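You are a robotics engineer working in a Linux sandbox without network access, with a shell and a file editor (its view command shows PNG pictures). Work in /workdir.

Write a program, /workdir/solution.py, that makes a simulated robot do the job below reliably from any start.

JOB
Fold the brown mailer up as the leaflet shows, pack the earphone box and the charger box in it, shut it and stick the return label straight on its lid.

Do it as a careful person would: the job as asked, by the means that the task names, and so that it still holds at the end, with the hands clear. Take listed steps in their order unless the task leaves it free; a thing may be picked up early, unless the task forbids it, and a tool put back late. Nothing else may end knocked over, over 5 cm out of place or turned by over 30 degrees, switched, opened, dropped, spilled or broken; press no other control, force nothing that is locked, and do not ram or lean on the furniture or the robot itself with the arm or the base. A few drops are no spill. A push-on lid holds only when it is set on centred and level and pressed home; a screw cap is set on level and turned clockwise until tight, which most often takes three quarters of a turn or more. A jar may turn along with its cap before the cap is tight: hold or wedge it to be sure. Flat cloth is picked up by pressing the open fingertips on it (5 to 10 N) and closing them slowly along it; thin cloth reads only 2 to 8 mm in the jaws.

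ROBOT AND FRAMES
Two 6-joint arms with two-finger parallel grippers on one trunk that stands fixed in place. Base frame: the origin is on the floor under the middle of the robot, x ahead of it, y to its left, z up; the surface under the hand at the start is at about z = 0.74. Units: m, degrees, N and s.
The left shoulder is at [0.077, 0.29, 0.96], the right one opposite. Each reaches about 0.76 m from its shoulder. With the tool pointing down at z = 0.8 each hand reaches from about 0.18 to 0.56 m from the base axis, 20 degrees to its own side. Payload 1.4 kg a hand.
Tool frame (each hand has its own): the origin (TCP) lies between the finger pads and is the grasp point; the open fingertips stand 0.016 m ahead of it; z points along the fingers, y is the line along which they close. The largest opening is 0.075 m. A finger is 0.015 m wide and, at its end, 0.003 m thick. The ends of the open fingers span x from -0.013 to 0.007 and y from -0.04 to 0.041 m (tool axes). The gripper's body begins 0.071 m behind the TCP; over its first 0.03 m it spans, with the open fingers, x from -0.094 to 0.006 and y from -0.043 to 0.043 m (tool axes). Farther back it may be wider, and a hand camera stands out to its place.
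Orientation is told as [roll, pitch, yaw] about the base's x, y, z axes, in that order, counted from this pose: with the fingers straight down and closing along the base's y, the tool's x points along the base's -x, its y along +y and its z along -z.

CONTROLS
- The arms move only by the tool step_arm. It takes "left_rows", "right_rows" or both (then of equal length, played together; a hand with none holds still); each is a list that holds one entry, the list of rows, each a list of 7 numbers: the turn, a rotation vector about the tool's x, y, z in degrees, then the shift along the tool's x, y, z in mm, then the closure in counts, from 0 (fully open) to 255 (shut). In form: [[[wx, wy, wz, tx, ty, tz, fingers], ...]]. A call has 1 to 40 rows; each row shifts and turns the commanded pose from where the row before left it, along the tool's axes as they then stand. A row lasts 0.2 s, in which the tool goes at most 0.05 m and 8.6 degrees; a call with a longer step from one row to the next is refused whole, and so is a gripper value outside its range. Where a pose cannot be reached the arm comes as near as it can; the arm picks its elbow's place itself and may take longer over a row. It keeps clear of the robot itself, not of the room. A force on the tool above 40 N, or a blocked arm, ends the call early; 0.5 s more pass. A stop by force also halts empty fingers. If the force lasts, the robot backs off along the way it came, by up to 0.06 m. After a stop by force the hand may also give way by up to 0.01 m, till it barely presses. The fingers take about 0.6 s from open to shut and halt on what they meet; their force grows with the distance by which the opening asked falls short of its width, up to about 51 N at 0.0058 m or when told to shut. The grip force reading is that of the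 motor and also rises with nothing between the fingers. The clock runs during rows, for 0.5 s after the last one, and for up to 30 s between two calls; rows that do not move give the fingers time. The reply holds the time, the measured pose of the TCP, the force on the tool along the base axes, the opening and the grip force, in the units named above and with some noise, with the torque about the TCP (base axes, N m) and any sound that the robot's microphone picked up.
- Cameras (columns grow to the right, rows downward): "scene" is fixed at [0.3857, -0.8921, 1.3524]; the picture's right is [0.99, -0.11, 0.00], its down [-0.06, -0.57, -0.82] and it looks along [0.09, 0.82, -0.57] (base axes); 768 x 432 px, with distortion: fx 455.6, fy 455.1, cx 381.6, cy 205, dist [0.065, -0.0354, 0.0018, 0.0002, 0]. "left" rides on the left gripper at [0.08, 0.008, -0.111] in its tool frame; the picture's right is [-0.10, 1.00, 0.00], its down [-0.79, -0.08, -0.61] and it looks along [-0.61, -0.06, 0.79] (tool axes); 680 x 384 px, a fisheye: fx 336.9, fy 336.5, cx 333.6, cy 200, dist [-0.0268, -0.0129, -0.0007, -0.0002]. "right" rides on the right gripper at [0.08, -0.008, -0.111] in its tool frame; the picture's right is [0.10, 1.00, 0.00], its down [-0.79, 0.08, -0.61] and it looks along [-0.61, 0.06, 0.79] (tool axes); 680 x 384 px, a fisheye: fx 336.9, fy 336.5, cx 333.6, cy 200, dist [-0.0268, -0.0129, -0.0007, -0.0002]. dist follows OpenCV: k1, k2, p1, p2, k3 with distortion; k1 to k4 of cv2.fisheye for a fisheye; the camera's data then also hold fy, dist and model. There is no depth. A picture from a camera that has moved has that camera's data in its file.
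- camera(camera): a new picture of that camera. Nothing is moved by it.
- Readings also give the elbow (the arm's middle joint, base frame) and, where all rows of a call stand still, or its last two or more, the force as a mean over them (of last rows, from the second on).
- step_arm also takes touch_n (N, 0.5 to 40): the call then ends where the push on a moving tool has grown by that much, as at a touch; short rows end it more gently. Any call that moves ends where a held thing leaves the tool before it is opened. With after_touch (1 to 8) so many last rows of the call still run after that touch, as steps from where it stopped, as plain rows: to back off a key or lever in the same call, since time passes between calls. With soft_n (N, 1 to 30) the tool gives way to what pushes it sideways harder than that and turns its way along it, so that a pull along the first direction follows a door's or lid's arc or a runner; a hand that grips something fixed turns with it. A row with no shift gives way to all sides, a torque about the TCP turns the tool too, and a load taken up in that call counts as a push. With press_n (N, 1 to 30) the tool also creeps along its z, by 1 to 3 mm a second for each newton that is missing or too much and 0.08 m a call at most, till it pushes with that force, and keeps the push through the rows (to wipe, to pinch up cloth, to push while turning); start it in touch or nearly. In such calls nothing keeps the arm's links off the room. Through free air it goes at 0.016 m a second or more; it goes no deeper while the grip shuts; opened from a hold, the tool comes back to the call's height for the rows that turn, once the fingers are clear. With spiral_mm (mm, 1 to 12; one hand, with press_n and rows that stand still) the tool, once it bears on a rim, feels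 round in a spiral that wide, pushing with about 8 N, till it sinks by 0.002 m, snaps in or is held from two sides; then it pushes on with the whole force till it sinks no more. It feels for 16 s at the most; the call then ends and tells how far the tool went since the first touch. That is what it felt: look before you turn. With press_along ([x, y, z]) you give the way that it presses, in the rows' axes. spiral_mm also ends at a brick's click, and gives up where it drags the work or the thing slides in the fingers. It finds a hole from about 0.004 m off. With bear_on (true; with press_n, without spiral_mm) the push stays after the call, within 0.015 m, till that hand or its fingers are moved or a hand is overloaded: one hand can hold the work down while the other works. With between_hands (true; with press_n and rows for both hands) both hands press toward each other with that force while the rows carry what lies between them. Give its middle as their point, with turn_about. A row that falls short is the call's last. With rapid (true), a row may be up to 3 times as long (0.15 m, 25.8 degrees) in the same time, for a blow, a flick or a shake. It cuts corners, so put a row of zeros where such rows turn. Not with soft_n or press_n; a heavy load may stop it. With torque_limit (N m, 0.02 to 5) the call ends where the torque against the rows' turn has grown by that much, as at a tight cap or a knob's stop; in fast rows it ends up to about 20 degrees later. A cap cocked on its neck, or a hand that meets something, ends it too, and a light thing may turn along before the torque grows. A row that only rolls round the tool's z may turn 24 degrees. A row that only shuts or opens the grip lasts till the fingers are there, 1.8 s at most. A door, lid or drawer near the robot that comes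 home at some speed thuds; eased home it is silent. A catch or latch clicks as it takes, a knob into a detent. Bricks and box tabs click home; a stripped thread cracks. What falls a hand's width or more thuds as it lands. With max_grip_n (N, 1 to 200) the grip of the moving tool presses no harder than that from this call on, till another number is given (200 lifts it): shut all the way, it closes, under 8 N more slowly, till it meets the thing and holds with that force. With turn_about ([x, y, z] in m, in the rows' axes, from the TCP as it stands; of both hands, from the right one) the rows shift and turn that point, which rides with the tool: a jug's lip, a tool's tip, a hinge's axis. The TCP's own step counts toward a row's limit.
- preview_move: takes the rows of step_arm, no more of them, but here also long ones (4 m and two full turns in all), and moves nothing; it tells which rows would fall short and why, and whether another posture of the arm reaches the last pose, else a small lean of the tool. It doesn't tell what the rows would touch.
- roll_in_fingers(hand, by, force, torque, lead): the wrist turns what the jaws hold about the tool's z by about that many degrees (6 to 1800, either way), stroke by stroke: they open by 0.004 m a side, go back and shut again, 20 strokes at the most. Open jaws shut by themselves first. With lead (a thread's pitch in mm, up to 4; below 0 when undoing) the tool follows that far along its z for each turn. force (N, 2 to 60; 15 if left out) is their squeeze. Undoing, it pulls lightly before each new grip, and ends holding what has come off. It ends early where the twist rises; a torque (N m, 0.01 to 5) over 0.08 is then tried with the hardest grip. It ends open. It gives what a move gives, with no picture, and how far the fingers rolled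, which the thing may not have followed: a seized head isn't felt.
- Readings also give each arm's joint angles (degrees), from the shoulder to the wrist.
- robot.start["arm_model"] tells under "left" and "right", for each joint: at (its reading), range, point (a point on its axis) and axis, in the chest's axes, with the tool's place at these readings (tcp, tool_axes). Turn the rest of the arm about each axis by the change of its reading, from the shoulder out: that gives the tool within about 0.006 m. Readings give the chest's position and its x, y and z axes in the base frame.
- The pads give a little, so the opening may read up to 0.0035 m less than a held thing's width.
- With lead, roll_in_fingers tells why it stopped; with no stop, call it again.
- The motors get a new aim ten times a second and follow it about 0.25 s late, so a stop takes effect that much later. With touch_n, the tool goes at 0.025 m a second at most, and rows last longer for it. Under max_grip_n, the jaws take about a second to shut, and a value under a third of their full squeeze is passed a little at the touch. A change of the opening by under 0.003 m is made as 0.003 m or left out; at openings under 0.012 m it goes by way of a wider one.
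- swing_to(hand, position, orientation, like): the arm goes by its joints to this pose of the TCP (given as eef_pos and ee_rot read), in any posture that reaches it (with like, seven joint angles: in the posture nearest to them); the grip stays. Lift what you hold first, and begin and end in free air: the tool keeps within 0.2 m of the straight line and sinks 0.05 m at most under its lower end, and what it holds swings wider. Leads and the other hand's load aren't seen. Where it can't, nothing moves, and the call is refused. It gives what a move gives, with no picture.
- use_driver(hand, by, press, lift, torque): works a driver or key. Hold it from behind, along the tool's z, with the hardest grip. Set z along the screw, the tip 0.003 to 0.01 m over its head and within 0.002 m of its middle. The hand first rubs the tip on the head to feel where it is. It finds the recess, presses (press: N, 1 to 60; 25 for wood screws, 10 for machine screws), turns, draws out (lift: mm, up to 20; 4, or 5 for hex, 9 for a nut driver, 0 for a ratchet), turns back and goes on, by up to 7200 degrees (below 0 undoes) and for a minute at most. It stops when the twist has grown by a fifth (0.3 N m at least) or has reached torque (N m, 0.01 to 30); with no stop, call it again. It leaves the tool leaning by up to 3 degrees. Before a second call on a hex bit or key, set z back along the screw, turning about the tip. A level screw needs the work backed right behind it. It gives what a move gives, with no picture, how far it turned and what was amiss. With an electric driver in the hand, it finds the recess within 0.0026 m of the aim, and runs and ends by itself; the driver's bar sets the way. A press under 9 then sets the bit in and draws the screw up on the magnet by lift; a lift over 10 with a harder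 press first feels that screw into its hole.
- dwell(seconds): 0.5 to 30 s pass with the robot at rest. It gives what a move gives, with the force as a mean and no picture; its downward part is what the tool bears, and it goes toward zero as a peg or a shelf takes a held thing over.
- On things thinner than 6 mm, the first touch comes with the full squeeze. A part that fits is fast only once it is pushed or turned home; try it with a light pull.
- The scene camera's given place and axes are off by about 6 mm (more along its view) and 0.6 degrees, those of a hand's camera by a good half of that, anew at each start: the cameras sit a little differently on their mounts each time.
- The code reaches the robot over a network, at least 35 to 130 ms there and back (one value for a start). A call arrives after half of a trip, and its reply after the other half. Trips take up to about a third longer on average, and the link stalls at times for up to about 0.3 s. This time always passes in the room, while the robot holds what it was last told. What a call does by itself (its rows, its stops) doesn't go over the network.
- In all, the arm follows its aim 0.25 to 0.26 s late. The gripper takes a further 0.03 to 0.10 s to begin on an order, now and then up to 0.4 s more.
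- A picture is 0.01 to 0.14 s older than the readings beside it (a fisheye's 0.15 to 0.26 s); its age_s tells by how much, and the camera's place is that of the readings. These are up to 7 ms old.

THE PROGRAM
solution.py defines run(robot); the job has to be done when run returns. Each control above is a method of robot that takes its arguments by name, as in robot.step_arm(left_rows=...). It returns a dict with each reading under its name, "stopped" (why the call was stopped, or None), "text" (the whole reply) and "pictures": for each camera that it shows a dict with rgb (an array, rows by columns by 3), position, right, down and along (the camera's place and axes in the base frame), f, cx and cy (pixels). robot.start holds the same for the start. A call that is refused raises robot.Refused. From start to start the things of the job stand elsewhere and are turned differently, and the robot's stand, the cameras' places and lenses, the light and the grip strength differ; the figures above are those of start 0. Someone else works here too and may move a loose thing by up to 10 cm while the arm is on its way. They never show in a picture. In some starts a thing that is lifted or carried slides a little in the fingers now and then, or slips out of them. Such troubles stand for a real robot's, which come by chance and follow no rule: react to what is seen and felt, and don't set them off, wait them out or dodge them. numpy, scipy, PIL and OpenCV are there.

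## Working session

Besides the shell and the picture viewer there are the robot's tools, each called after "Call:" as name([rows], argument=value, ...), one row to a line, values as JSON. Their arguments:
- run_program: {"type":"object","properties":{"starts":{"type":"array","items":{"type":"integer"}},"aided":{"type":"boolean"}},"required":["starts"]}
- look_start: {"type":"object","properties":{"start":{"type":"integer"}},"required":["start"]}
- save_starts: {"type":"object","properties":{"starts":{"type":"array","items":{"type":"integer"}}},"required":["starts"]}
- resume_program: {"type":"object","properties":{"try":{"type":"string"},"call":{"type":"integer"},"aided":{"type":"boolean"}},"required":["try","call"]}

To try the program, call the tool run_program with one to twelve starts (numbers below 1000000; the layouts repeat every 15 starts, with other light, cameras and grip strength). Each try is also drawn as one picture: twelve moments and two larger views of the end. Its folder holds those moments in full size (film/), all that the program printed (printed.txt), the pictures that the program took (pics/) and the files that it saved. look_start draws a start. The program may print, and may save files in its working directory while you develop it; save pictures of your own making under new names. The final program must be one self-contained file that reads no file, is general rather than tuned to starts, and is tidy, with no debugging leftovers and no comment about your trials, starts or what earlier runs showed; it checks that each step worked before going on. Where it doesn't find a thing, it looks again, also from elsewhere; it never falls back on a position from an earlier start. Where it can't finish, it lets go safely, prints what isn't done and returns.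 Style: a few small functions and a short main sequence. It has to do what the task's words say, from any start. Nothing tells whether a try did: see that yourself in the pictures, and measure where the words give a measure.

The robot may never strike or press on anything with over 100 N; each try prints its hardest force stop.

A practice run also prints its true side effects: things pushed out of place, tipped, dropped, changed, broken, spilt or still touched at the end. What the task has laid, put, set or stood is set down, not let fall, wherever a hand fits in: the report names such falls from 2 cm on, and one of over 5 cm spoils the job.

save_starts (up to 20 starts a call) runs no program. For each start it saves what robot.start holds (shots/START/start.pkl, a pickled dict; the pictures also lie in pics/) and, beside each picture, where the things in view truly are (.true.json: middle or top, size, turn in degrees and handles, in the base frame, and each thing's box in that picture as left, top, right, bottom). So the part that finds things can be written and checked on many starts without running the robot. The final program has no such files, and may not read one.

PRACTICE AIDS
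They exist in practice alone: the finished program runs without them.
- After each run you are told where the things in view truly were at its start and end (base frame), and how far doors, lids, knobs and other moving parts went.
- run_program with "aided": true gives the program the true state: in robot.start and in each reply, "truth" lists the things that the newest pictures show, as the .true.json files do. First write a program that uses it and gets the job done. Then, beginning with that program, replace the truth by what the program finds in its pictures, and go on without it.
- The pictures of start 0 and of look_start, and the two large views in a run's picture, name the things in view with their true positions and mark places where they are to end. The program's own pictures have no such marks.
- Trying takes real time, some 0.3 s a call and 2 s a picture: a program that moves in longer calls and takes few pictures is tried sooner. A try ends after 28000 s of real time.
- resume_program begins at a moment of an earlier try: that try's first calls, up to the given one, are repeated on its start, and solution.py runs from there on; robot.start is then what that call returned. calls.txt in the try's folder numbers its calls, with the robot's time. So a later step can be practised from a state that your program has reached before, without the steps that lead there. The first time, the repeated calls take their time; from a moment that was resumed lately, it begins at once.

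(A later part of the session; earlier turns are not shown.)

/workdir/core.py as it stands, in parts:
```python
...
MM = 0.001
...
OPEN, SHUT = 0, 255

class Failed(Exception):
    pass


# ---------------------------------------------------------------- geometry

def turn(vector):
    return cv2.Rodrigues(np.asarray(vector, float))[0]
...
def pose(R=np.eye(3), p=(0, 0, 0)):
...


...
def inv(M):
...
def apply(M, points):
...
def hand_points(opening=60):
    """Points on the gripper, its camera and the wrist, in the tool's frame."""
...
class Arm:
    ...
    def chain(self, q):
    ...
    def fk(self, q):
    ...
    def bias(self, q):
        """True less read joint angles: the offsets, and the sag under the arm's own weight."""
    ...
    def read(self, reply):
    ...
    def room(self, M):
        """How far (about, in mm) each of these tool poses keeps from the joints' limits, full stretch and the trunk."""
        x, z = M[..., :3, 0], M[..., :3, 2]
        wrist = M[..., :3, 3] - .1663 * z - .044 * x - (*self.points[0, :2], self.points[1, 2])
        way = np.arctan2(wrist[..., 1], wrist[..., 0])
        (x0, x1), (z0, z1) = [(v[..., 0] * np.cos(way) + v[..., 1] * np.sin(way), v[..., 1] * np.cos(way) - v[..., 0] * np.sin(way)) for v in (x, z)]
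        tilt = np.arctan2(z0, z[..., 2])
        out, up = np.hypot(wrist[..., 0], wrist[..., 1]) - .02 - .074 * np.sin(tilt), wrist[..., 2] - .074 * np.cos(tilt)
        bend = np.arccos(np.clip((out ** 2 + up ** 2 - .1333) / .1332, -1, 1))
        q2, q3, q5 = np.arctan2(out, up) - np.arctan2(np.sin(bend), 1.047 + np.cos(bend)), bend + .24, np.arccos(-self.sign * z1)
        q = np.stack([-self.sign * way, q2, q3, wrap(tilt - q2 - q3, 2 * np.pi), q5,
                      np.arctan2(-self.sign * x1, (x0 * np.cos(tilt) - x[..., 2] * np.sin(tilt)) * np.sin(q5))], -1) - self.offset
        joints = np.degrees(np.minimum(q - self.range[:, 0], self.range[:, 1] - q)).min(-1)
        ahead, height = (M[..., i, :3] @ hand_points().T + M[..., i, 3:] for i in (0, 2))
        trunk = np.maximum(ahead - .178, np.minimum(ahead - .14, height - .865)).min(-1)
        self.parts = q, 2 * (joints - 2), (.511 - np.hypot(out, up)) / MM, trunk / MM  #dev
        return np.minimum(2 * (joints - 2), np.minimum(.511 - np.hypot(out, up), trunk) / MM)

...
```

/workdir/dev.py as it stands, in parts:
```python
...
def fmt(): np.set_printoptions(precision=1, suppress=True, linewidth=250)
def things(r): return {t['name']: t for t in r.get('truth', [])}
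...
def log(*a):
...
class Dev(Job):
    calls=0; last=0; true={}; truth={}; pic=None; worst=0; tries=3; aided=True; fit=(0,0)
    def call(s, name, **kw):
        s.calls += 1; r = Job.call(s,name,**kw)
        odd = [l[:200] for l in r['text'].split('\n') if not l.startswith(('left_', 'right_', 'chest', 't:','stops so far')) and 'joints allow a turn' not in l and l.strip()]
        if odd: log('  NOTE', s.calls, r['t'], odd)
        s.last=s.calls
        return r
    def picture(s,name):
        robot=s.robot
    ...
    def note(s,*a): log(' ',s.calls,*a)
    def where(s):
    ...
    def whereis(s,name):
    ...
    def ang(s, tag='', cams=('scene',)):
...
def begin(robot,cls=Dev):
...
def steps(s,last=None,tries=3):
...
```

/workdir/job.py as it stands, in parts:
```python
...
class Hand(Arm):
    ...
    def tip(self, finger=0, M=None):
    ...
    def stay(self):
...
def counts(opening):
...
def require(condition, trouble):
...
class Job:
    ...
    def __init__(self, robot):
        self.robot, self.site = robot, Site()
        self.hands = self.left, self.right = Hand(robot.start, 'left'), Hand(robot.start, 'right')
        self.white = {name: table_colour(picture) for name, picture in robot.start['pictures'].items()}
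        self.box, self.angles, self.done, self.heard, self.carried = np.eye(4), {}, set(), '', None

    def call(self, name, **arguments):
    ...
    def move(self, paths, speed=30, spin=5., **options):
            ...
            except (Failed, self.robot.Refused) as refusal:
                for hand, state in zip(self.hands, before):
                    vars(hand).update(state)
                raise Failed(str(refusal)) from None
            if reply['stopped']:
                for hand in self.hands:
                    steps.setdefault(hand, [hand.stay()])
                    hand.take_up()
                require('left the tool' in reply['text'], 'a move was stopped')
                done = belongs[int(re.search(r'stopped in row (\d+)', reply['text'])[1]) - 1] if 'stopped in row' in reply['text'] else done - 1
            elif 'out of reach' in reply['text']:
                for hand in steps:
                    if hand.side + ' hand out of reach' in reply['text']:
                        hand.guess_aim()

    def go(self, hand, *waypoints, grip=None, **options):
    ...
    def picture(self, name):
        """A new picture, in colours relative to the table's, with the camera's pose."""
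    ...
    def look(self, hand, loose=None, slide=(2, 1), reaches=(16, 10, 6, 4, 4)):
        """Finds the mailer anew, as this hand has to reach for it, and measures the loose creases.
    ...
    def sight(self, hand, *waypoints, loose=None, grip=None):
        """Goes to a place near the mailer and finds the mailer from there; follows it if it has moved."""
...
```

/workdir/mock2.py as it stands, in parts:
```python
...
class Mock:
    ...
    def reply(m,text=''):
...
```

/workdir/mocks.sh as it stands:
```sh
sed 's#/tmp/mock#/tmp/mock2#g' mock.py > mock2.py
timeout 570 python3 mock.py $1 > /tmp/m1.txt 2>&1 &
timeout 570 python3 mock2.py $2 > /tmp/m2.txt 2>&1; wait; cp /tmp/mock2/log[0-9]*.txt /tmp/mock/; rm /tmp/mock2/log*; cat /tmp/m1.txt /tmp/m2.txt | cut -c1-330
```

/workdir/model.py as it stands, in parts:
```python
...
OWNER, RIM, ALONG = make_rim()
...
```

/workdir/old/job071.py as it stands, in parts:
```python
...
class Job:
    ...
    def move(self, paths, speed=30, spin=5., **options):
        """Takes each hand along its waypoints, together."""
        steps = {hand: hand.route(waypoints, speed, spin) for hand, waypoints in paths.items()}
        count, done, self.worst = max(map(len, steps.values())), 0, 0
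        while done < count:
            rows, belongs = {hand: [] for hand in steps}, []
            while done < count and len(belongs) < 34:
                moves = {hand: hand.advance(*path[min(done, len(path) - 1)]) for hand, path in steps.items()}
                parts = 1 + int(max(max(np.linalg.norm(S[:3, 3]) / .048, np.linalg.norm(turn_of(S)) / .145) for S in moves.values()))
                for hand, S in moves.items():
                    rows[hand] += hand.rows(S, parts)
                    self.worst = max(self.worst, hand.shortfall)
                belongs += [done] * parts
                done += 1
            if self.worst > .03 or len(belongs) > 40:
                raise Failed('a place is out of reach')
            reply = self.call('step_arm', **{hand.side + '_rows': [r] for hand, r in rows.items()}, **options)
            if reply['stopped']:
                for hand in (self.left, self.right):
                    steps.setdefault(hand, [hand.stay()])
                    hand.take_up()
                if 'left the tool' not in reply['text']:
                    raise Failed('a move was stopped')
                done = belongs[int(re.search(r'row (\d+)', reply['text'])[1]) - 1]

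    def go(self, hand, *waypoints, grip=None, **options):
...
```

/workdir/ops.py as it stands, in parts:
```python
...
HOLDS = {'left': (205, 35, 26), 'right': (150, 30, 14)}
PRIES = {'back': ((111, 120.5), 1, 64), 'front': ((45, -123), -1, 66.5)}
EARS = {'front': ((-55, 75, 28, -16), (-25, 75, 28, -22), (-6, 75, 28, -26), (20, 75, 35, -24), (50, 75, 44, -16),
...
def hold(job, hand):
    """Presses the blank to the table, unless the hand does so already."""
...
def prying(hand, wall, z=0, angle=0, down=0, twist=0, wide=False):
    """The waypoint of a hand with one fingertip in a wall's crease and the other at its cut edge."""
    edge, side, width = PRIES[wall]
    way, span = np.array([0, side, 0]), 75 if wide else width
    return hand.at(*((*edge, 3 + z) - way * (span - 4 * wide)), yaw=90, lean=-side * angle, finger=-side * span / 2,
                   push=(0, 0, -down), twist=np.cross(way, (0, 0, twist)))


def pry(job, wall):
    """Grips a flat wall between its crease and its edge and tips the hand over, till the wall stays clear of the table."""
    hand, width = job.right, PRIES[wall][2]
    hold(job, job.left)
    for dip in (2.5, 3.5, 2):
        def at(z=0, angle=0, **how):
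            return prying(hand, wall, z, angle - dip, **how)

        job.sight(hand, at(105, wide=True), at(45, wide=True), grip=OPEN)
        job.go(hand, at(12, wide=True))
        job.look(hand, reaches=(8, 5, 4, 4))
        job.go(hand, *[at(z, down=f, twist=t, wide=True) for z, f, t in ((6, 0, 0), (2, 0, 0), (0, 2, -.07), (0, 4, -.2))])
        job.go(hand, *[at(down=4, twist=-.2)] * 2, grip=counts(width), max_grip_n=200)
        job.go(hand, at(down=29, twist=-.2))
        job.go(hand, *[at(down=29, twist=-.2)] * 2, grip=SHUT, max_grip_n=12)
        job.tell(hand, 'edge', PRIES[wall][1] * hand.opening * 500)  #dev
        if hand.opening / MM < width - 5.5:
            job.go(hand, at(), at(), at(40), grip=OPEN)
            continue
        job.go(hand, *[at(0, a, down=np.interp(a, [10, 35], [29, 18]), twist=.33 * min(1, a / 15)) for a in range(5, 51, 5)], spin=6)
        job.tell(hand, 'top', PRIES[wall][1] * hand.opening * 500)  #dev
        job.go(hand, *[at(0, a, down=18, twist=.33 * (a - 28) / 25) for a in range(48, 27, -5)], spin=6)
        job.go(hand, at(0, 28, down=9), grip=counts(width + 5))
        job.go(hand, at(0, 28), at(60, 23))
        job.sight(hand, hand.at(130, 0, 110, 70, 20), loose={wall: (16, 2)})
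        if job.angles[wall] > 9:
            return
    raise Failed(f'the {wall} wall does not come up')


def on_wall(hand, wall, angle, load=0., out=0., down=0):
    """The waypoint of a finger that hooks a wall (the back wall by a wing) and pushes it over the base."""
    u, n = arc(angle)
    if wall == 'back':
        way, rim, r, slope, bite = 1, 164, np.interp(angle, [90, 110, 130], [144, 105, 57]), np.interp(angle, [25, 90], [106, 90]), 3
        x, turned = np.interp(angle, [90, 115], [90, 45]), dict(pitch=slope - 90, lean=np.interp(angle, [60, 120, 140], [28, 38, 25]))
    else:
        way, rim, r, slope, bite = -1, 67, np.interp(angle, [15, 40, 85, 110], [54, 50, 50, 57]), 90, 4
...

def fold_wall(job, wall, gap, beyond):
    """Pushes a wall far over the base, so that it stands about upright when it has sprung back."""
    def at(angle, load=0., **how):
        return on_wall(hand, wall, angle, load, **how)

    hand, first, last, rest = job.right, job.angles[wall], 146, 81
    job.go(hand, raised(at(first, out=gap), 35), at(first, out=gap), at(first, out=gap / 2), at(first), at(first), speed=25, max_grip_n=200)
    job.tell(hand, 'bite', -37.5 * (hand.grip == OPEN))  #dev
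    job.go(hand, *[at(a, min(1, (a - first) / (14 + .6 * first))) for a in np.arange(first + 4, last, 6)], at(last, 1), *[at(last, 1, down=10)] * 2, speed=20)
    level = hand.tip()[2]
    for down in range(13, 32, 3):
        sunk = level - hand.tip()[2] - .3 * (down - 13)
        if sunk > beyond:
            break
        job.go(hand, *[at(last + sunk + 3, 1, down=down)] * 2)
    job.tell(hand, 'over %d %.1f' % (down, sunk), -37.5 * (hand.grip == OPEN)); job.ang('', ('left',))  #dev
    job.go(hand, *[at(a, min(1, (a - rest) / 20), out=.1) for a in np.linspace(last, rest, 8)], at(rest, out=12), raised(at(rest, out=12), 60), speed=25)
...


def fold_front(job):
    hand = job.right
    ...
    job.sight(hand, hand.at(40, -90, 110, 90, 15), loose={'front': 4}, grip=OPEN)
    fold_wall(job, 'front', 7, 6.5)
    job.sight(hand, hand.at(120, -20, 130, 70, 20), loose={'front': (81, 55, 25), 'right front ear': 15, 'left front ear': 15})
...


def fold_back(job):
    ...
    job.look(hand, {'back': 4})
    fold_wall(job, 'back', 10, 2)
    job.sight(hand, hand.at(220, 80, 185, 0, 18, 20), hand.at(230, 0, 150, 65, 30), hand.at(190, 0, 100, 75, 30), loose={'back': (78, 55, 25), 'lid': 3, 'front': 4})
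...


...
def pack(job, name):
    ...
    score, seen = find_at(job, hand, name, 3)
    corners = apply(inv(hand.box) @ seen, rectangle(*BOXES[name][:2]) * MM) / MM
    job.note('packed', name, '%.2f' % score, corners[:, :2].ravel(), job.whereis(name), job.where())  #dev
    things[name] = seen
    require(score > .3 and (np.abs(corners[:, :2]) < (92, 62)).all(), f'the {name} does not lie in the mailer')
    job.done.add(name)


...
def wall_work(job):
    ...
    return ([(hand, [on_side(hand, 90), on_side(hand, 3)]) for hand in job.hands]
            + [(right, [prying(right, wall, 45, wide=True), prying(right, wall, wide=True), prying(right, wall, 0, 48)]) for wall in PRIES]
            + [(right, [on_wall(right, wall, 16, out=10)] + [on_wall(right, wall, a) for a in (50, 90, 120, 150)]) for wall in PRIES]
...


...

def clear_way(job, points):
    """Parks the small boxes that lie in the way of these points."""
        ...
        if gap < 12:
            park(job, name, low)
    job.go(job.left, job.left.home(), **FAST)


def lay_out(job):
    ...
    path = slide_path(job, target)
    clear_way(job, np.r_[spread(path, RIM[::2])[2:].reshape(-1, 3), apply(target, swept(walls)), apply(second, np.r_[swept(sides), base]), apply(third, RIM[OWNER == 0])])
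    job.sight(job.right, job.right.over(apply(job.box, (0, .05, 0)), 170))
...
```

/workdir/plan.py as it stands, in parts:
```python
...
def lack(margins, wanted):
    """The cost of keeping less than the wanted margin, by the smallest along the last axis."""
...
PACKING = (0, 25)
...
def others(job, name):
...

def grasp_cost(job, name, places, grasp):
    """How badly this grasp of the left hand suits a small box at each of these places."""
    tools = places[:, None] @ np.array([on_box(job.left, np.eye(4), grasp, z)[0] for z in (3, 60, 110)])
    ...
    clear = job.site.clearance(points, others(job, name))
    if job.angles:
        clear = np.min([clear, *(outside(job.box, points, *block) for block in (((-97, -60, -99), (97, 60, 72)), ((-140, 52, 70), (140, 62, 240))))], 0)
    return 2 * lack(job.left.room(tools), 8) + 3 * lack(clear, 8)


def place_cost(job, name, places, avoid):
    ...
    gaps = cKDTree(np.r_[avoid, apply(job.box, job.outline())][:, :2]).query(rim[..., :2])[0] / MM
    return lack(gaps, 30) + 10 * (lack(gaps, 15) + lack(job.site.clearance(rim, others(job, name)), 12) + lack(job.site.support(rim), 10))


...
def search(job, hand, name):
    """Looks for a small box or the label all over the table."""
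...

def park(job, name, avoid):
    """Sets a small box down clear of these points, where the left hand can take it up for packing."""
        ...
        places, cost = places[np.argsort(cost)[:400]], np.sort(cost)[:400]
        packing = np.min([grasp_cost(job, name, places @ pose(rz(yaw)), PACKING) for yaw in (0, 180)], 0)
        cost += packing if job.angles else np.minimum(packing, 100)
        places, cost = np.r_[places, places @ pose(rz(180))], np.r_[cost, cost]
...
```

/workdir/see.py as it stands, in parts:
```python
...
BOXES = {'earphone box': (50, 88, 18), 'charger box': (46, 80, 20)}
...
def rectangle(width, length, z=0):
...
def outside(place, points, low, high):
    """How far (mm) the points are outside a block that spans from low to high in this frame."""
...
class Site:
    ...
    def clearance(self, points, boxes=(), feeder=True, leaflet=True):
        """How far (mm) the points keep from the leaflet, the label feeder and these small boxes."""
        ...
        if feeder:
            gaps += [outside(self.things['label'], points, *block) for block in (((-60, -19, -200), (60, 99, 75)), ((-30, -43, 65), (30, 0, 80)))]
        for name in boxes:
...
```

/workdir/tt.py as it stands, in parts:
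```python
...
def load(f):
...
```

```bash
cd /workdir && ls runs/075_start219/pics | tail -12 && python3 mont.py 075_start219 2 0.85 '*scene@-1~' '*left@-1~' && python3 - <<'E'
from dev import *
fmt()
s=pickle.load(open('runs/075_start219/'+sorted(f for f in os.listdir('runs/075_start219') if f.startswith('state'))[-1],'rb'))
h=s.left; print(np.degrees(h.q),np.degrees(h.range).T,h.now*[1,1,1,1000],h.reading[:3,3]*1000,h.room(h.now),h.parts, h.force)
print(apply(h.now,hand_points(75))[:,0].min(), h.chain(h.q)[2]*1000)
E
```

```text
364_right.json
364_right.png
370_right.json
370_right.png
377_left.json
377_left.png
379_scene.json
379_scene.png
380_left.json
380_left.png
381_right.json
381_right.png
[ 12.4 -11.2 148.8  43.2  62.5 -88.1] [[-148.  -88.    2.  -88.    2. -118.]
 [ 173.  118.  175.   88.  178.  118.]] [[   0.1    1.    -0.1  229.6]
 [   0.9   -0.1   -0.4  230.1]
 [  -0.4   -0.    -0.9  837.7]
 [   0.     0.     0.  1000. ]] [221.2 225.9 836.5] 11.383754130330658 (array([ 0.2, -0.2,  2.6,  0.8,  1.1, -1.5]), np.float64(46.73479839119585), np.float64(309.9978029851893), np.float64(11.383754130330658)) [ 0.2 -0.5 -0.6]
0.17318070740862243 [[  59.8  300.1  918.9]
 [  79.3  295.8  959.8]
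 [  29.4  306.7 1218.8]
 [ 234.1  261.8 1078.3]
 [ 271.6  253.6 1003.7]
 [ 229.2  246.3  973. ]]
```

View /workdir/pics/a.png

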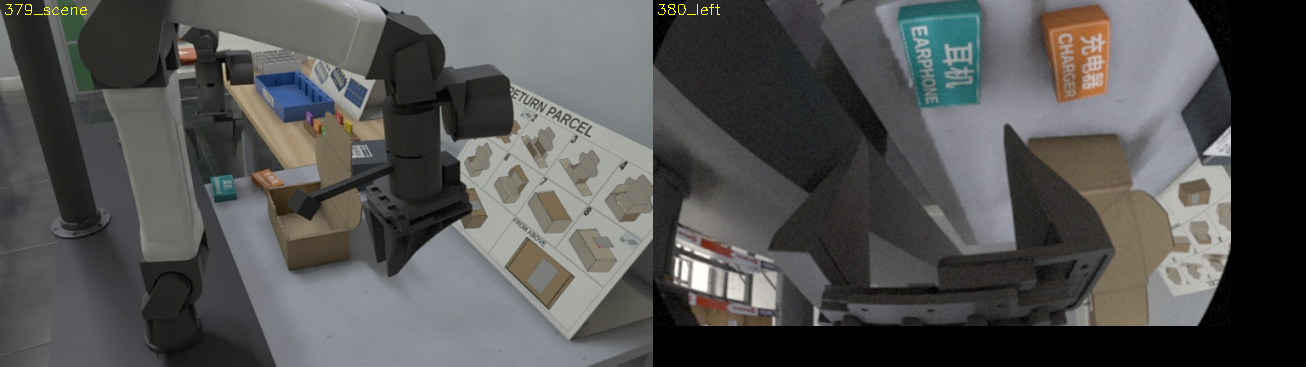

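```bash
cd /workdir && python3 - <<'E'
import re
def sub(f,a,b,n=1):
    s=open(f).read(); assert s.count(a)>=1,(f,a); open(f,'w').write(s.replace(a,b) if n==0 else s.replace(a,b,n))
sub('core.py',"""        trunk = np.maximum(ahead - .178, np.minimum(ahead - .14, height - .865)).min(-1)
""","""        near = np.array([0, .1, 2.3, .7, 1.57, 0])
        ahead = ahead - max(0, (self.fk(near + self.bias(near)) - self.fk(near))[0, 3])
        trunk = np.maximum(ahead - .178, np.minimum(ahead - .14, height - .87)).min(-1)
""")
sub('see.py',"((-30, -43, 65), (30, 0, 80))","((-38, -51, 12), (38, 0, 86))")
sub('plan.py',"""lack(job.site.clearance(rim, others(job, name)), 12)""","""lack(job.site.clearance(rim + (0, 0, .015), others(job, name)), 12)""")
sub('plan.py',"""    return 2 * lack(job.left.room(tools), 8) + 3 * lack(clear, 8)
""","""    stopped = sum((np.abs(tools - M) < (.35, .35, .35, .07)).all((2, 3)).any(1) for M in job.stops)
    return 2 * lack(job.left.room(tools), 8) + 3 * lack(clear, 8) + 150 * stopped
""")
sub('job.py',"""        self.box, self.angles, self.done, self.heard, self.carried = np.eye(4), {}, set(), '', None
""","""        self.box, self.angles, self.done, self.heard, self.carried, self.stops = np.eye(4), {}, set(), '', None, []
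""")
sub('job.py',"""                require('left the tool' in reply['text'], 'a move was stopped')
""","""                if 'left the tool' not in reply['text']:
                    self.stops += [hand.now for hand in paths]
                    raise Stopped('a move was stopped')
""")
sub('core.py',"""class Failed(Exception):
    pass
""","""class Failed(Exception):
    pass


class Stopped(Failed):
    pass
""")
sub('dev.py',"calls=0; last=0;","stops=[]; calls=0; last=0;")
sub('ops.py',"""    corners = apply(inv(hand.box) @ seen, rectangle(*BOXES[name][:2]) * MM) / MM
    job.note('packed', name, '%.2f' % score, corners[:, :2].ravel(), job.whereis(name), job.where())  #dev
    things[name] = seen
    require(score > .3 and (np.abs(corners[:, :2]) < (92, 62)).all(), f'the {name} does not lie in the mailer')
""","""    middle = (inv(hand.box) @ seen)[:2, 3] / MM
    job.note('packed', name, '%.2f' % score, middle, job.whereis(name), job.where())  #dev
    require(score > .3 and (np.abs(middle) < (70, 45)).all(), f'the {name} does not lie in the mailer')
""")
sub('ops.py',"""    level = hand.tip()[2]
    for down in range(13, 32, 3):
        sunk = level - hand.tip()[2] - .3 * (down - 13)
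        if sunk > beyond:
            break
        job.go(hand, *[at(last + sunk + 3, 1, down=down)] * 2)
""","""    level = hand.tip()[2]
    with contextlib.suppress(Stopped):
        for down in range(13, force + 1, 3):
            sunk = level - hand.tip()[2] - .3 * (down - 13)
            job.go(hand, *[at(last + np.clip(sunk, 0, 9) + 3, 1, down=down)] * 2)
""")
sub('ops.py',"def fold_wall(job, wall, gap, beyond):","def fold_wall(job, wall, gap, force):")
sub('ops.py',"fold_wall(job, 'front', 7, 6.5)","fold_wall(job, 'front', 7, 31)")
sub('ops.py',"fold_wall(job, 'back', 10, 2)","fold_wall(job, 'back', 10, 13)")
E
cat > solution.py <<'E'
import os; os.environ['OMP_NUM_THREADS']=os.environ['OPENBLAS_NUM_THREADS']='1'
import sys; sys.path.insert(0,'/workdir')
from dev import *
def run(robot):
    job=begin(robot)
    if 'bring the mailer round' in job.done: return steps(job,None,2)
    hand,wall,width=job.right,'back',64
    hold(job,job.left)
    for dip,press,sq,lift in ((2.5,27,8,0),(3.5,27,8,0),(4.5,27,8,0),(5.5,27,8,0),(4.5,27,12,0),(3.5,27,12,0),(4.5,27,10,0),(4.5,27,6,0),(4,27,8,1)):
        def at(z=0, angle=0, **how): return prying(hand, wall, z, angle - dip, **how)
        job.sight(hand, at(45, wide=True), grip=OPEN)
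        job.go(hand, at(12, wide=True)); job.look(hand, reaches=(8, 5, 4, 4))
        job.go(hand, *[at(z, down=f, twist=t, wide=True) for z, f, t in ((6, 0, 0), (2, 0, 0), (0, 2, -.07), (0, 4, -.2))])
        def tell(tag):
            R=(inv(hand.box)@hand.now)[:3,:3]; o=hand.opening*500
            log(tag,dip,press,sq,'edge',hand.tip(o),'foot',hand.tip(-o),'op %.1f g %.1f'%(2*o,job.reply['right_grasp_force']),'F',hand.box[:3,:3].T@hand.force,'T',hand.box[:3,:3].T@hand.torque*100)
        tell('land')
        job.go(hand, *[at(down=4, twist=-.2)] * 2, grip=counts(width), max_grip_n=200); tell('64  ')
        job.go(hand, at(down=press, twist=-.2)); tell('down'); job.picture('right')
        job.go(hand, *[at(down=press, twist=-.2)] * 2, grip=SHUT, max_grip_n=sq); tell('grip'); job.picture('right')
        if lift:
            job.go(hand, *[at(0, a, down=np.interp(a, [10, 35], [press, 18]), twist=.33 * min(1, a / 15)) for a in range(5, 51, 5)], spin=6); tell('top'); job.ang('',('right','scene'))
        else: job.go(hand, at(), at(), at(40), grip=OPEN)
E
```

```text
(no output)
```

Call:
resume_program(try="075_start212", call=136, aided=true)

```text
start 212: the program ran to its end; ended at 352 s after 124 calls; force stops 0; side effects: return box right back ear is still touched; return box left inner is still touched; picture: runs/076_start212/film.png
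truly, at the start (base frame, m): brown mailer middle [0.477, -0.172, 0.741], turned -176.0 degrees; earphone box middle [0.359, 0.197, 0.749], turned 2.0 degrees; brown mailer inside top [0.477, -0.176, 0.743], turned -176.0 degrees; charger box middle [0.368, 0.036, 0.75], turned 29.0 degrees; return label middle [0.52, 0.122, 0.815], turned -121.0 degrees; brown mailer right wall top middle [0.313, -0.185, 0.741], turned to -0.0 degrees (shut 90.0, open 0.0); brown mailer right front ear middle [0.355, -0.093, 0.741], turned to -0.0 degrees (shut 90.0, open 0.0); brown mailer right inner wall middle [0.277, -0.187, 0.741], turned to -0.0 degrees (shut 90.0, open 0.0); brown mailer right outer wall middle [0.35, -0.182, 0.741], turned to -0.0 degrees (shut 90.0, open 0.0); brown mailer right back ear middle [0.368, -0.269, 0.741], turned to 0.0 degrees (shut 90.0, open 0.0); label feeder middle [0.555, 0.101, 0.777], turned -121.0 degrees; brown mailer front wall middle [0.47, -0.083, 0.741], turned to 0.0 degrees (shut 90.0, open 0.0); brown mailer back wall middle [0.483, -0.262, 0.741], turned to -0.0 degrees (shut 90.0, open 0.0); brown mailer right lid wing middle [0.383, -0.358, 0.741], turned to 0.0 degrees (shut 90.0, open 0.0); brown mailer left front ear middle [0.585, -0.075, 0.741], turned to -0.0 degrees (shut 90.0, open 0.0); brown mailer lid middle [0.49, -0.35, 0.741], turned to -0.0 degrees (shut 90.0, open 0.0)
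truly, at the end (base frame, m): brown mailer middle [0.374, -0.233, 0.741], turned -96.0 degrees; brown mailer inside top [0.378, -0.233, 0.743], turned -96.0 degrees; return label middle [0.52, 0.122, 0.815], turned -121.0 degrees; brown mailer left inner wall middle [0.393, -0.034, 0.741], turned to 0.5 degrees (shut 90.0, open 0.0); brown mailer right back ear middle [0.451, -0.356, 0.742], turned to -0.0 degrees (shut 90.0, open 0.0); brown mailer left wall top middle [0.39, -0.07, 0.741], turned to -0.5 degrees (shut 90.0, open 0.0); brown mailer right outer wall middle [0.362, -0.359, 0.742], turned to 0.1 degrees (shut 90.0, open 0.0); brown mailer right wall top middle [0.358, -0.396, 0.742], turned to 0.2 degrees (shut 90.0, open 0.0); brown mailer left outer wall middle [0.386, -0.107, 0.741], turned to -0.0 degrees (shut 90.0, open 0.0); brown mailer back wall middle [0.464, -0.242, 0.742], turned to 0.0 degrees (shut 90.0, open 0.0); brown mailer right inner wall middle [0.354, -0.432, 0.742], turned to 0.0 degrees (shut 90.0, open 0.0); brown mailer right lid wing middle [0.541, -0.357, 0.742], turned to 0.4 degrees (shut 90.0, open 0.0); brown mailer left back ear middle [0.473, -0.127, 0.742], turned to 0.1 degrees (shut 90.0, open 0.0); brown mailer left front ear middle [0.297, -0.11, 0.742], turned to 0.3 degrees (shut 90.0, open 0.0); brown mailer right front ear middle [0.274, -0.339, 0.742], turned to 0.4 degrees (shut 90.0, open 0.0); brown mailer lid middle [0.551, -0.25, 0.742], turned to -0.0 degrees (shut 90.0, open 0.0)
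truly, parts that move: brown mailer right wall top turns from 90 (shut) to 0 (open) degrees: -0 at the start, -0 to 0.4 on the way, 0.2 at the end; brown mailer right front ear turns from 90 (shut) to 0 (open) degrees: -0 at the start, -0 to 0.4 on the way, 0.4 at the end; brown mailer right inner wall turns from 90 (shut) to 0 (open) degrees: -0 at the start, -0 to 0.1 on the way, 0 at the end; brown mailer right outer wall turns from 90 (shut) to 0 (open) degrees: -0 at the start, -0 to 0.4 on the way, 0.1 at the end; brown mailer right back ear turns from 90 (shut) to 0 (open) degrees: 0 at the start, -0.1 to 0.4 on the way, -0 at the end; brown mailer front wall turns from 90 (shut) to 0 (open) degrees: 0 at the start, 0 to 0.2 on the way, 0.2 at the end; brown mailer back wall turns from 90 (shut) to 0 (open) degrees: -0 at the start, -0.2 to 0.1 on the way, 0 at the end; brown mailer right lid wing turns from 90 (shut) to 0 (open) degrees: 0 at the start, -0.5 to 0.4 on the way, 0.4 at the end
```

```bash
cd /workdir; grep -v "^look" $(ls -d runs/* | tail -1)/log.txt | cut -c1-200
```

```text
resume /workdir/state/193.0_0.3774_-0.3645.pkl [193.    0.4  -0.4]
land 2.5 27 8 edge [112.6 120.6  -1.4] foot [112.8  46.5   2.3] op 74.2 g 0.0 F [-0.5 -1.6  5.7] T [21.8  2.8 -7. ]
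64   2.5 27 8 edge [112.6 118.9  -1. ] foot [112.9  54.7   2.3] op 64.3 g 0.1 F [-0.1 -1.6  3.5] T [10.  -0.2 -3. ]
down 2.5 27 8 edge [110.5 119.4  -4.5] foot [110.8  55.5  -1.5] op 64.0 g 0.0 F [ 0.9 -2.7 26.3] T [32.3 -2.3 12. ]
grip 2.5 27 8 edge [110.7 119.   -4.6] foot [111.   56.2  -1.6] op 62.8 g 9.1 F [-0.3  0.2 24.7] T [-30.2 -10.6  -1. ]
land 3.5 27 8 edge [112.4 121.4  -1.6] foot [111.9  46.9   3.2] op 74.7 g 0.0 F [-0.8 -0.5  6.6] T [22.9  2.1  4. ]
64   3.5 27 8 edge [112.7 119.9  -1.6] foot [112.2  56.2   2. ] op 63.8 g 0.1 F [-1.1 -2.3  5.2] T [12.4 -3.9  3. ]
down 3.5 27 8 edge [111.8 120.3  -5.1] foot [111.4  57.1  -1.5] op 63.3 g 0.1 F [-0.4 -4.3 25.3] T [72.7 -4.4  9. ]
grip 3.5 27 8 edge [111.8 119.8  -5.1] foot [111.4  63.4  -2.2] op 56.5 g 6.3 F [-0.1  0.3 25.9] T [-47.1 -12.3  -4. ]
land 4.5 27 8 edge [110.8 121.1   0.3] foot [110.6  46.8   6.2] op 74.5 g 0.1 F [ 0.3 -1.7  7. ] T [20.6  4.9  3. ]
64   4.5 27 8 edge [110.3 118.7   0.9] foot [110.   54.4   6. ] op 64.5 g 0.0 F [ 0.5 -1.9  4.8] T [10.   0.9  0. ]
down 4.5 27 8 edge [110.7 119.1  -2.7] foot [110.   55.5   2.3] op 63.8 g 0.1 F [ 0.7 -3.6 25.7] T [69.7 -4.8  2. ]
grip 4.5 27 8 edge [109.8 118.1  -2.8] foot [109.7  93.3  -2.5] op 24.8 g 4.9 F [-0.2 -1.2 23.8] T [ 7.7 -7.3 -4. ]
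land 5.5 27 8 edge [112.6 121.7  -2. ] foot [112.3  47.3   5.5] op 74.7 g 0.0 F [-0.8 -1.   9.3] T [34.3 -1.9  3. ]
64   5.5 27 8 edge [112.9 120.5  -1.6] foot [112.9  57.    4.5] op 63.8 g 0.1 F [-0.2 -0.2  5.7] T [14.1 -0.7 -2. ]
down 5.5 27 8 edge [110.2 121.   -5.2] foot [110.2  58.    0.6] op 63.3 g 0.0 F [ 0.5 -3.1 25.4] T [67.1 -9.  17. ]
grip 5.5 27 8 edge [110.2 120.   -5.1] foot [110.2  75.4  -2.3] op 44.7 g 6.3 F [-0.2 -1.2 24.7] T [-34.  -12.1  -9. ]
land 4.5 27 12 edge [110.4 121.6  -2.5] foot [110.4  47.1   3.6] op 74.7 g 0.1 F [-0.6 -0.5  6. ] T [13.2 -1.9 -1. ]
64   4.5 27 12 edge [110.9 119.7  -1.7] foot [111.   56.4   3.3] op 63.5 g 0.1 F [-0.5 -0.8  4.2] T [12.1 -1.   2. ]
down 4.5 27 12 edge [109.8 120.6  -5.8] foot [109.6  57.8  -1.1] op 63.0 g 0.0 F [ 0.2 -4.8 26.4] T [74.8 -5.6  7. ]
grip 4.5 27 12 edge [110.  120.2  -5.6] foot [109.8  68.3  -2.7] op 52.0 g 9.3 F [ 0.8 -0.1 24.3] T [-13.3  -8.2  -5. ]
land 3.5 27 12 edge [112.6 121.   -2.1] foot [112.5  46.4   3. ] op 74.7 g 0.1 F [-0.7 -1.5  5.9] T [25.7  4.3  4. ]
64   3.5 27 12 edge [112.4 119.4  -1.9] foot [112.4  55.7   1.8] op 63.8 g 0.1 F [-0.1 -1.7  3.7] T [ 9.1 -1.2 -1. ]
down 3.5 27 12 edge [111.8 119.9  -5.7] foot [111.6  57.   -2.1] op 63.0 g 0.1 F [ 0.5 -6.  24.4] T [78.6 -3.1  9. ]
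grip 3.5 27 12 edge [111.4 119.4  -5.5] foot [111.2  63.2  -2.5] op 56.3 g 8.8 F [-0.1 -2.8 24.8] T [-6.4 -6.6 -3. ]
land 4.5 27 10 edge [112.6 121.5  -1.4] foot [112.3  46.7   4.5] op 75.0 g 0.0 F [ 0.7 -0.2  5.9] T [16.9  1.5  5. ]
64   4.5 27 10 edge [112.7 119.6  -1.4] foot [112.5  55.8   3.2] op 64.0 g 0.1 F [ 0.  -1.6  4.4] T [11.2 -2.   1. ]
down 4.5 27 10 edge [111.3 120.4  -5. ] foot [110.7  57.3  -0.6] op 63.3 g 0.1 F [-0.4 -4.  25.7] T [71.8 -5.5 10. ]
grip 4.5 27 10 edge [111.7 119.8  -5.1] foot [111.1  67.4  -2.2] op 52.5 g 11.3 F [-0.6  0.3 25.1] T [-45.2 -11.2 -10. ]
land 4.5 27 6 edge [112.3 121.    0.5] foot [112.2  46.3   6.7] op 75.0 g 0.0 F [ 0.7 -0.9  7.2] T [18.7  4.6  1. ]
64   4.5 27 6 edge [112.4 119.6   0.7] foot [112.5  56.    5.9] op 63.8 g 0.1 F [ 0.3 -2.   4.9] T [14.9  1.2  2. ]
down 4.5 27 6 edge [110.8 120.1  -3.5] foot [110.6  57.    1.3] op 63.3 g 0.2 F [ 0.4 -3.8 25.8] T [71.1  1.9 10. ]
grip 4.5 27 6 edge [110.9 118.7  -3.1] foot [110.9  90.7  -2.6] op 28.0 g 4.0 F [ 0.8 -2.5 23.6] T [10.4 -4.2 -3. ]
land 4 27 8 edge [111.3 121.5   0.7] foot [111.5  46.7   6.2] op 75.0 g 0.1 F [0.5 0.7 5.9] T [18.7  4.5 -3. ]
64   4 27 8 edge [111.9 119.3   0.7] foot [112.1  55.7   5.5] op 63.8 g 0.1 F [ 0.1 -2.7  5.6] T [16.8  3.4  2. ]
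down 4 27 8 edge [110.8 119.7  -3.1] foot [110.8  56.5   1.6] op 63.3 g 0.2 F [ 0.7 -4.  26.5] T [64.4 -1.8  2. ]
grip 4 27 8 edge [110.6 117.6  -3. ] foot [110.8  92.3  -2.8] op 25.3 g 5.5 F [-0.2 -0.8 24.6] T [ 5.5 -6.6 -3. ]
top 4 27 8 edge [107.6  57.7  -0.2] foot [107.6  57.7  -0.2] op 0.0 g 41.5 F [1.  5.7 7.8] T [13.3 -2.9 -3. ]
  ANG  260 ([0.374, -0.233, 0.741], -96.0, 0) 
```

```bash
cd /workdir && cat > ed.py <<'E'
def sub(f,a,b,n=1):
    s=open(f).read(); assert s.count(a)>=1,(f,a); assert n==0 or s.count(a)==1,('many',f,a); open(f,'w').write(s.replace(a,b))
def func(f,name,text):
    # replaces a whole top-level function
    import re
    s=open(f).read(); m=re.search(r'^def %s\(.*?(?=^\S|\Z)'%name,s[0:],re.S|re.M) 
    i=s.index('\ndef %s('%name)+1; m=re.search(r'\n\n+(?=\S)',s[i:]); j=i+m.start() if m else len(s.rstrip())
    open(f,'w').write(s[:i]+text.strip('\n')+s[j:])
E
python3 - <<'E'
import sys; sys.path.insert(0,'/workdir')
from ed import *
sub('ops.py',"PRIES = {'back': ((111, 120.5), 1, 64), 'front': ((45, -123), -1, 66.5)}","PRIES = {'back': ((111, 120.5), 1, 64, 26), 'front': ((45, -123), -1, 66.5, 21)}")
sub('ops.py',"    edge, side, width = PRIES[wall]\n","    edge, side, width, _ = PRIES[wall]\n")
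sub('ops.py',"way * (span - 4 * wide)","way * (span - 8 * wide)")
func('ops.py','pry','''
def pry(job, wall):
    """Grips a flat wall between its crease and its edge and tips the hand over, till the wall stays clear of the table."""
    def at(z=0, angle=0, **how):
        return prying(hand, wall, z, angle - dip, **how)

    hand, (_, side, width, press) = job.right, PRIES[wall]
    hold(job, job.left)
    for _ in range(3):
        dip = 3
        job.sight(hand, at(105, wide=True), at(45, wide=True), grip=OPEN)
        job.go(hand, at(12, wide=True))
        job.look(hand, reaches=(8, 5, 4, 4))
        job.go(hand, *[at(z, down=f, twist=t, wide=True) for z, f, t in ((8, 0, 0), (5, 0, 0), (2, 0, 0), (0, 2, -.07), (0, 4, -.2))])
        job.go(hand, *[at(down=4, twist=-.2)] * 2, grip=counts(width), max_grip_n=200)
        for _ in range(6):
            job.go(hand, *[at(down=press, twist=-.2)] * 2)
            on_edge = side * hand.box[:3, 0] @ hand.torque / (press * width * MM / 2) + .4
            job.note('dip %.1f on edge %.2f' % (dip, on_edge - .4), hand.tip(side * width / 2), hand.tip(-side * width / 2), hand.box[:3, :3].T @ hand.force)  #dev
            if abs(on_edge) < .3:
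                break
            dip -= .75 * on_edge
        job.go(hand, hand.stay(), hand.stay(), grip=SHUT, max_grip_n=12)
        job.tell(hand, 'edge', side * hand.opening * 500)  #dev
        if hand.opening / MM < width - 5.5:
            job.go(hand, at(), at(), at(40), grip=OPEN)
            continue
        job.go(hand, *[at(0, a, down=np.interp(a, [10, 35], [press, 18]), twist=.33 * min(1, a / 15)) for a in range(5, 51, 5)], spin=6)
        job.tell(hand, 'top', side * hand.opening * 500)  #dev
        job.go(hand, *[at(0, a, down=18, twist=.33 * (a - 28) / 25) for a in range(48, 27, -5)], spin=6)
        job.go(hand, at(0, 28, down=9), grip=counts(width + 5))
        job.go(hand, at(0, 28), at(60, 23))
        job.sight(hand, hand.at(130, 0, 110, 70, 20), loose={wall: (16, 2)})
        if job.angles[wall] > 9:
            return
    raise Failed(f'the {wall} wall does not come up')
''')
sub('ops.py',"prying(right, wall, wide=True), prying(right, wall, 0, 48)]","prying(right, wall, down=14), prying(right, wall, 0, 48)]")
E
cat > solution.py <<'E'
import os; os.environ['OMP_NUM_THREADS']=os.environ['OPENBLAS_NUM_THREADS']='1'
import sys; sys.path.insert(0,'/workdir')
import dev
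def run(robot):
    dev.steps(dev.begin(robot),None,tries=2)
E
sh mocks.sh "0 2" "5 9"; grep -h "best pose\|park\|drag" /tmp/mock/log[0259].txt | cut -c1-120
```

```text
gave up: stick the label on the label is not on the lid
0 t 620 calls 494 real 50 drag/l/site-5 take_box/l/site-3 find_again/l/site-3
gave up: shut the lid the mailer is not to be seen
2 t 529 calls 424 real 41 fold_back/r/room-5 fold_wall/r/room-11 fold_ears/r/room-24
gave up: stick the label on the label is not on the lid
5 t 607 calls 480 real 45 pry/r/room-13 fold_back/r/room-20 fold_wall/r/room-19 fold_ears/l/site-2 take_box/l/room0 fold_wing/l/room-15 shut_lid/r/room-3 stick_label/l/room-24
gave up: stick the label on the label is not on the lid
9 t 575 calls 453 real 47 fold_ears/r/room-13 fold_ears/l/room-22
  72 best pose [ 360. -200.] -90 cost 10 now 366 room 5 @33 clear 14 support 56 free 60
  72 best pose [ 400. -180.] -100 cost 2 now 251 room 12 @2 clear 31 support 80 free 74
  72 best pose [380. -40.] -100 cost 0 now 369 room 23 @10 clear 17 support 60 free 99
  72 park earphone box (180, 12) [360. 160.] 10 cost 10
  84 park charger box (0, 38) [600.  20.] -90 cost 12
  229 best pose [ 400. -180.] -100 cost 2 now 36 room 12 @2 clear 24 support 80 free 66
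  303 best pose [380. -40.] -100 cost 0 now 69 room 23 @10 clear 17 support 60 free 49
  326 drag charger box [20.  0.] cost 14
  334 park charger box (0, 38) [540.   0.] -150 cost 14
  72 best pose [ 370. -260.] -95 cost 15 now 453 room -1 @10 clear 19 support 19 free 104
  72 best pose [ 390. -140.] -95 cost 4 now 388 room 10 @14 clear 32 support 39 free 13
  72 best pose [370. -20.] -95 cost 0 now 447 room 19 @10 clear 20 support 19 free 40
  72 park earphone box (0, 12) [340. 160.] -150 cost 10
  84 park charger box (0, 25) [440. 200.] -110 cost 21
  229 best pose [ 390. -160.] -95 cost 9 now 50 room 7 @2 clear 10 support 39 free 21
  303 best pose [370. -20.] -95 cost 0 now 76 room 19 @10 clear 20 support 19 free 28
  72 best pose [ 410. -160.] -95 cost 44 now 461 room -13 @10 clear -2 support -7 free 87
  72 best pose [ 440. -160.] -100 cost 0 now 425 room 14 @2 clear 79 support 15 free 76
  72 best pose [ 430. -100.] -100 cost 20 now 384 room -1 @15 clear 12 support 5 free 139
  72 park charger box (0, 38) [560. 160.] -170 cost 8
  84 park earphone box (0, 12) [400. 140.] 170 cost 11
  235 best pose [ 440. -160.] -100 cost 0 now 44 room 14 @2 clear 21 support 15 free 23
  309 best pose [ 430. -100.] -100 cost 20 now 68 room -1 @15 clear 12 support 5 free 92
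  72 best pose [ 330. -200.] -90 cost 31 now 93 room -17 @21 clear 20 support 89 free 6
  72 best pose [ 400. -120.] -95 cost 0 now 96 room 21 @14 clear 19 support 151 free 15
  72 best pose [360. -20.] -90 cost 0 now 132 room 16 @10 clear 26 support 119 free 74
  72 park charger box (180, -15) [340. 200.] 10 cost 6
  208 best pose [ 400. -120.] -95 cost 0 now 52 room 21 @14 clear 19 support 151 free 16
  282 best pose [360. -20.] -90 cost 0 now 50 room 16 @10 clear 26 support 119 free 51
```

```bash
cd /workdir && tail -4 /tmp/mock/log0.txt | cut -c1-200; tail -5 /tmp/mock/log2.txt | cut -c1-200; python3 - <<'E'
import sys; sys.path.insert(0,'/workdir')
from ed import *
sub('plan.py','''def grasp_cost(job, name, places, grasp):
    """How badly this grasp of the left hand suits a small box at each of these places."""''','''def grasp_cost(job, name, places, grasp, mailer=None):
    """How badly this grasp of the left hand suits a small box at each of these places, beside the mailer when that stands."""
    mailer = job.box if job.angles else mailer''')
sub('plan.py',"""    if job.angles:
        clear = np.min([clear, *(outside(job.box, points""","""    if mailer is not None:
        clear = np.min([clear, *(outside(mailer, points""")
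sub('plan.py',"def park(job, name, avoid):","def park(job, name, avoid, mailer=None):")
sub('plan.py',"grasp_cost(job, name, places @ pose(rz(yaw)), PACKING) for","grasp_cost(job, name, places @ pose(rz(yaw)), PACKING, mailer) for")
sub('plan.py',"np.minimum(packing, 100)","np.minimum(packing, 400)")
sub('ops.py',"def clear_way(job, points):","def clear_way(job, points, mailer):")
sub('ops.py',"park(job, name, low)","park(job, name, low, mailer)")
sub('ops.py',"apply(third, RIM[OWNER == 0])])","apply(third, RIM[OWNER == 0])], third)")
E
cat top.py | head -40
```

```text
  485 stuck 0.28 [ 5.1 -0.1] 84.6  
!! FAILED 486 the label is not on the lid ['stick_label:539', 'require:85']
== failure 610.1
GAVE UP stick the label on the label is not on the lid
  416 second guess (32, np.float64(0.24615384615384617)) (38, np.float64(0.16740088105726872)) [384.  90.] -92.13484944363937
look 416 r BAD 32 0.25 d [0. 0. 0.] box [374. -20.] -95  lid 2(?) flap 70(?)
!! FAILED 416 the mailer is not to be seen ['shut_lid:437', 'sight:228', 'require:85']
== failure 513.5999999999991
GAVE UP shut the lid the mailer is not to be seen
import pickle,json,glob,sys
from model import *
ims=[]
for i in range(15):
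    st=pickle.load(open(f'shots/{i}/start.pkl','rb')); p=st['pictures']['scene']
    S=300; xs=np.arange(1.0,0.0,-1/S); ys=np.arange(.6,-.7,-1/S)
    G=np.stack(np.broadcast_arrays(xs[:,None],ys[None],TABLE),-1)
    uv=project(p,camera_pose(p),G.reshape(-1,3)).reshape(*G.shape[:2],2)
    im=np.nan_to_num(sample(p['rgb'].astype(np.float32),uv)); im=(255*(im/255)**.7).astype(np.uint8)[...,::-1].copy()
    px=lambda q:(int((.6-q[1])*S),int((1-q[0])*S))
    for x in np.arange(.2,.9,.2): cv2.line(im,px((x,.6)),px((x,-.7)),(0,200,200),1)
    for y in (-.3,0,.3): cv2.line(im,px((0,y)),px((1,y)),(0,200,200),1)
    T={}
    for f in glob.glob(f'shots/{i}/pics/*.true.json'): T.update({t['name']:t for t in json.load(open(f))['things']})
    m=T['brown mailer']; M=pose(rz(m['yaw']),m['centre'])
    [cv2.circle(im,px(q),0,(0,0,255),-1) for q in apply(M,RIM)]
    for n,sz,off,col in (('earphone box',(.088,.05),0,(255,255,0)),('charger box',(.08,.046),0,(0,128,255)),('return label',(.12,.118),.04,(255,0,255))):
        if n in T:
            t=T[n]; M=pose(rz(t['yaw']),t['centre']); c=np.array([[1,1,0],[1,-1,0],[-1,-1,0],[-1,1,0]])*[sz[0]/2,sz[1]/2,0]+[0,off,0]
            cv2.polylines(im,[np.array([px(q) for q in apply(M,c)])],True,col,1)
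    cv2.putText(im,str(i),(3,20),0,.7,(0,255,0),2); ims.append(im)
ims.append(ims[0]*0)
cv2.imwrite('pics/a.png',np.vstack([np.hstack(ims[i:i+4]) for i in range(0,16,4)]))
```

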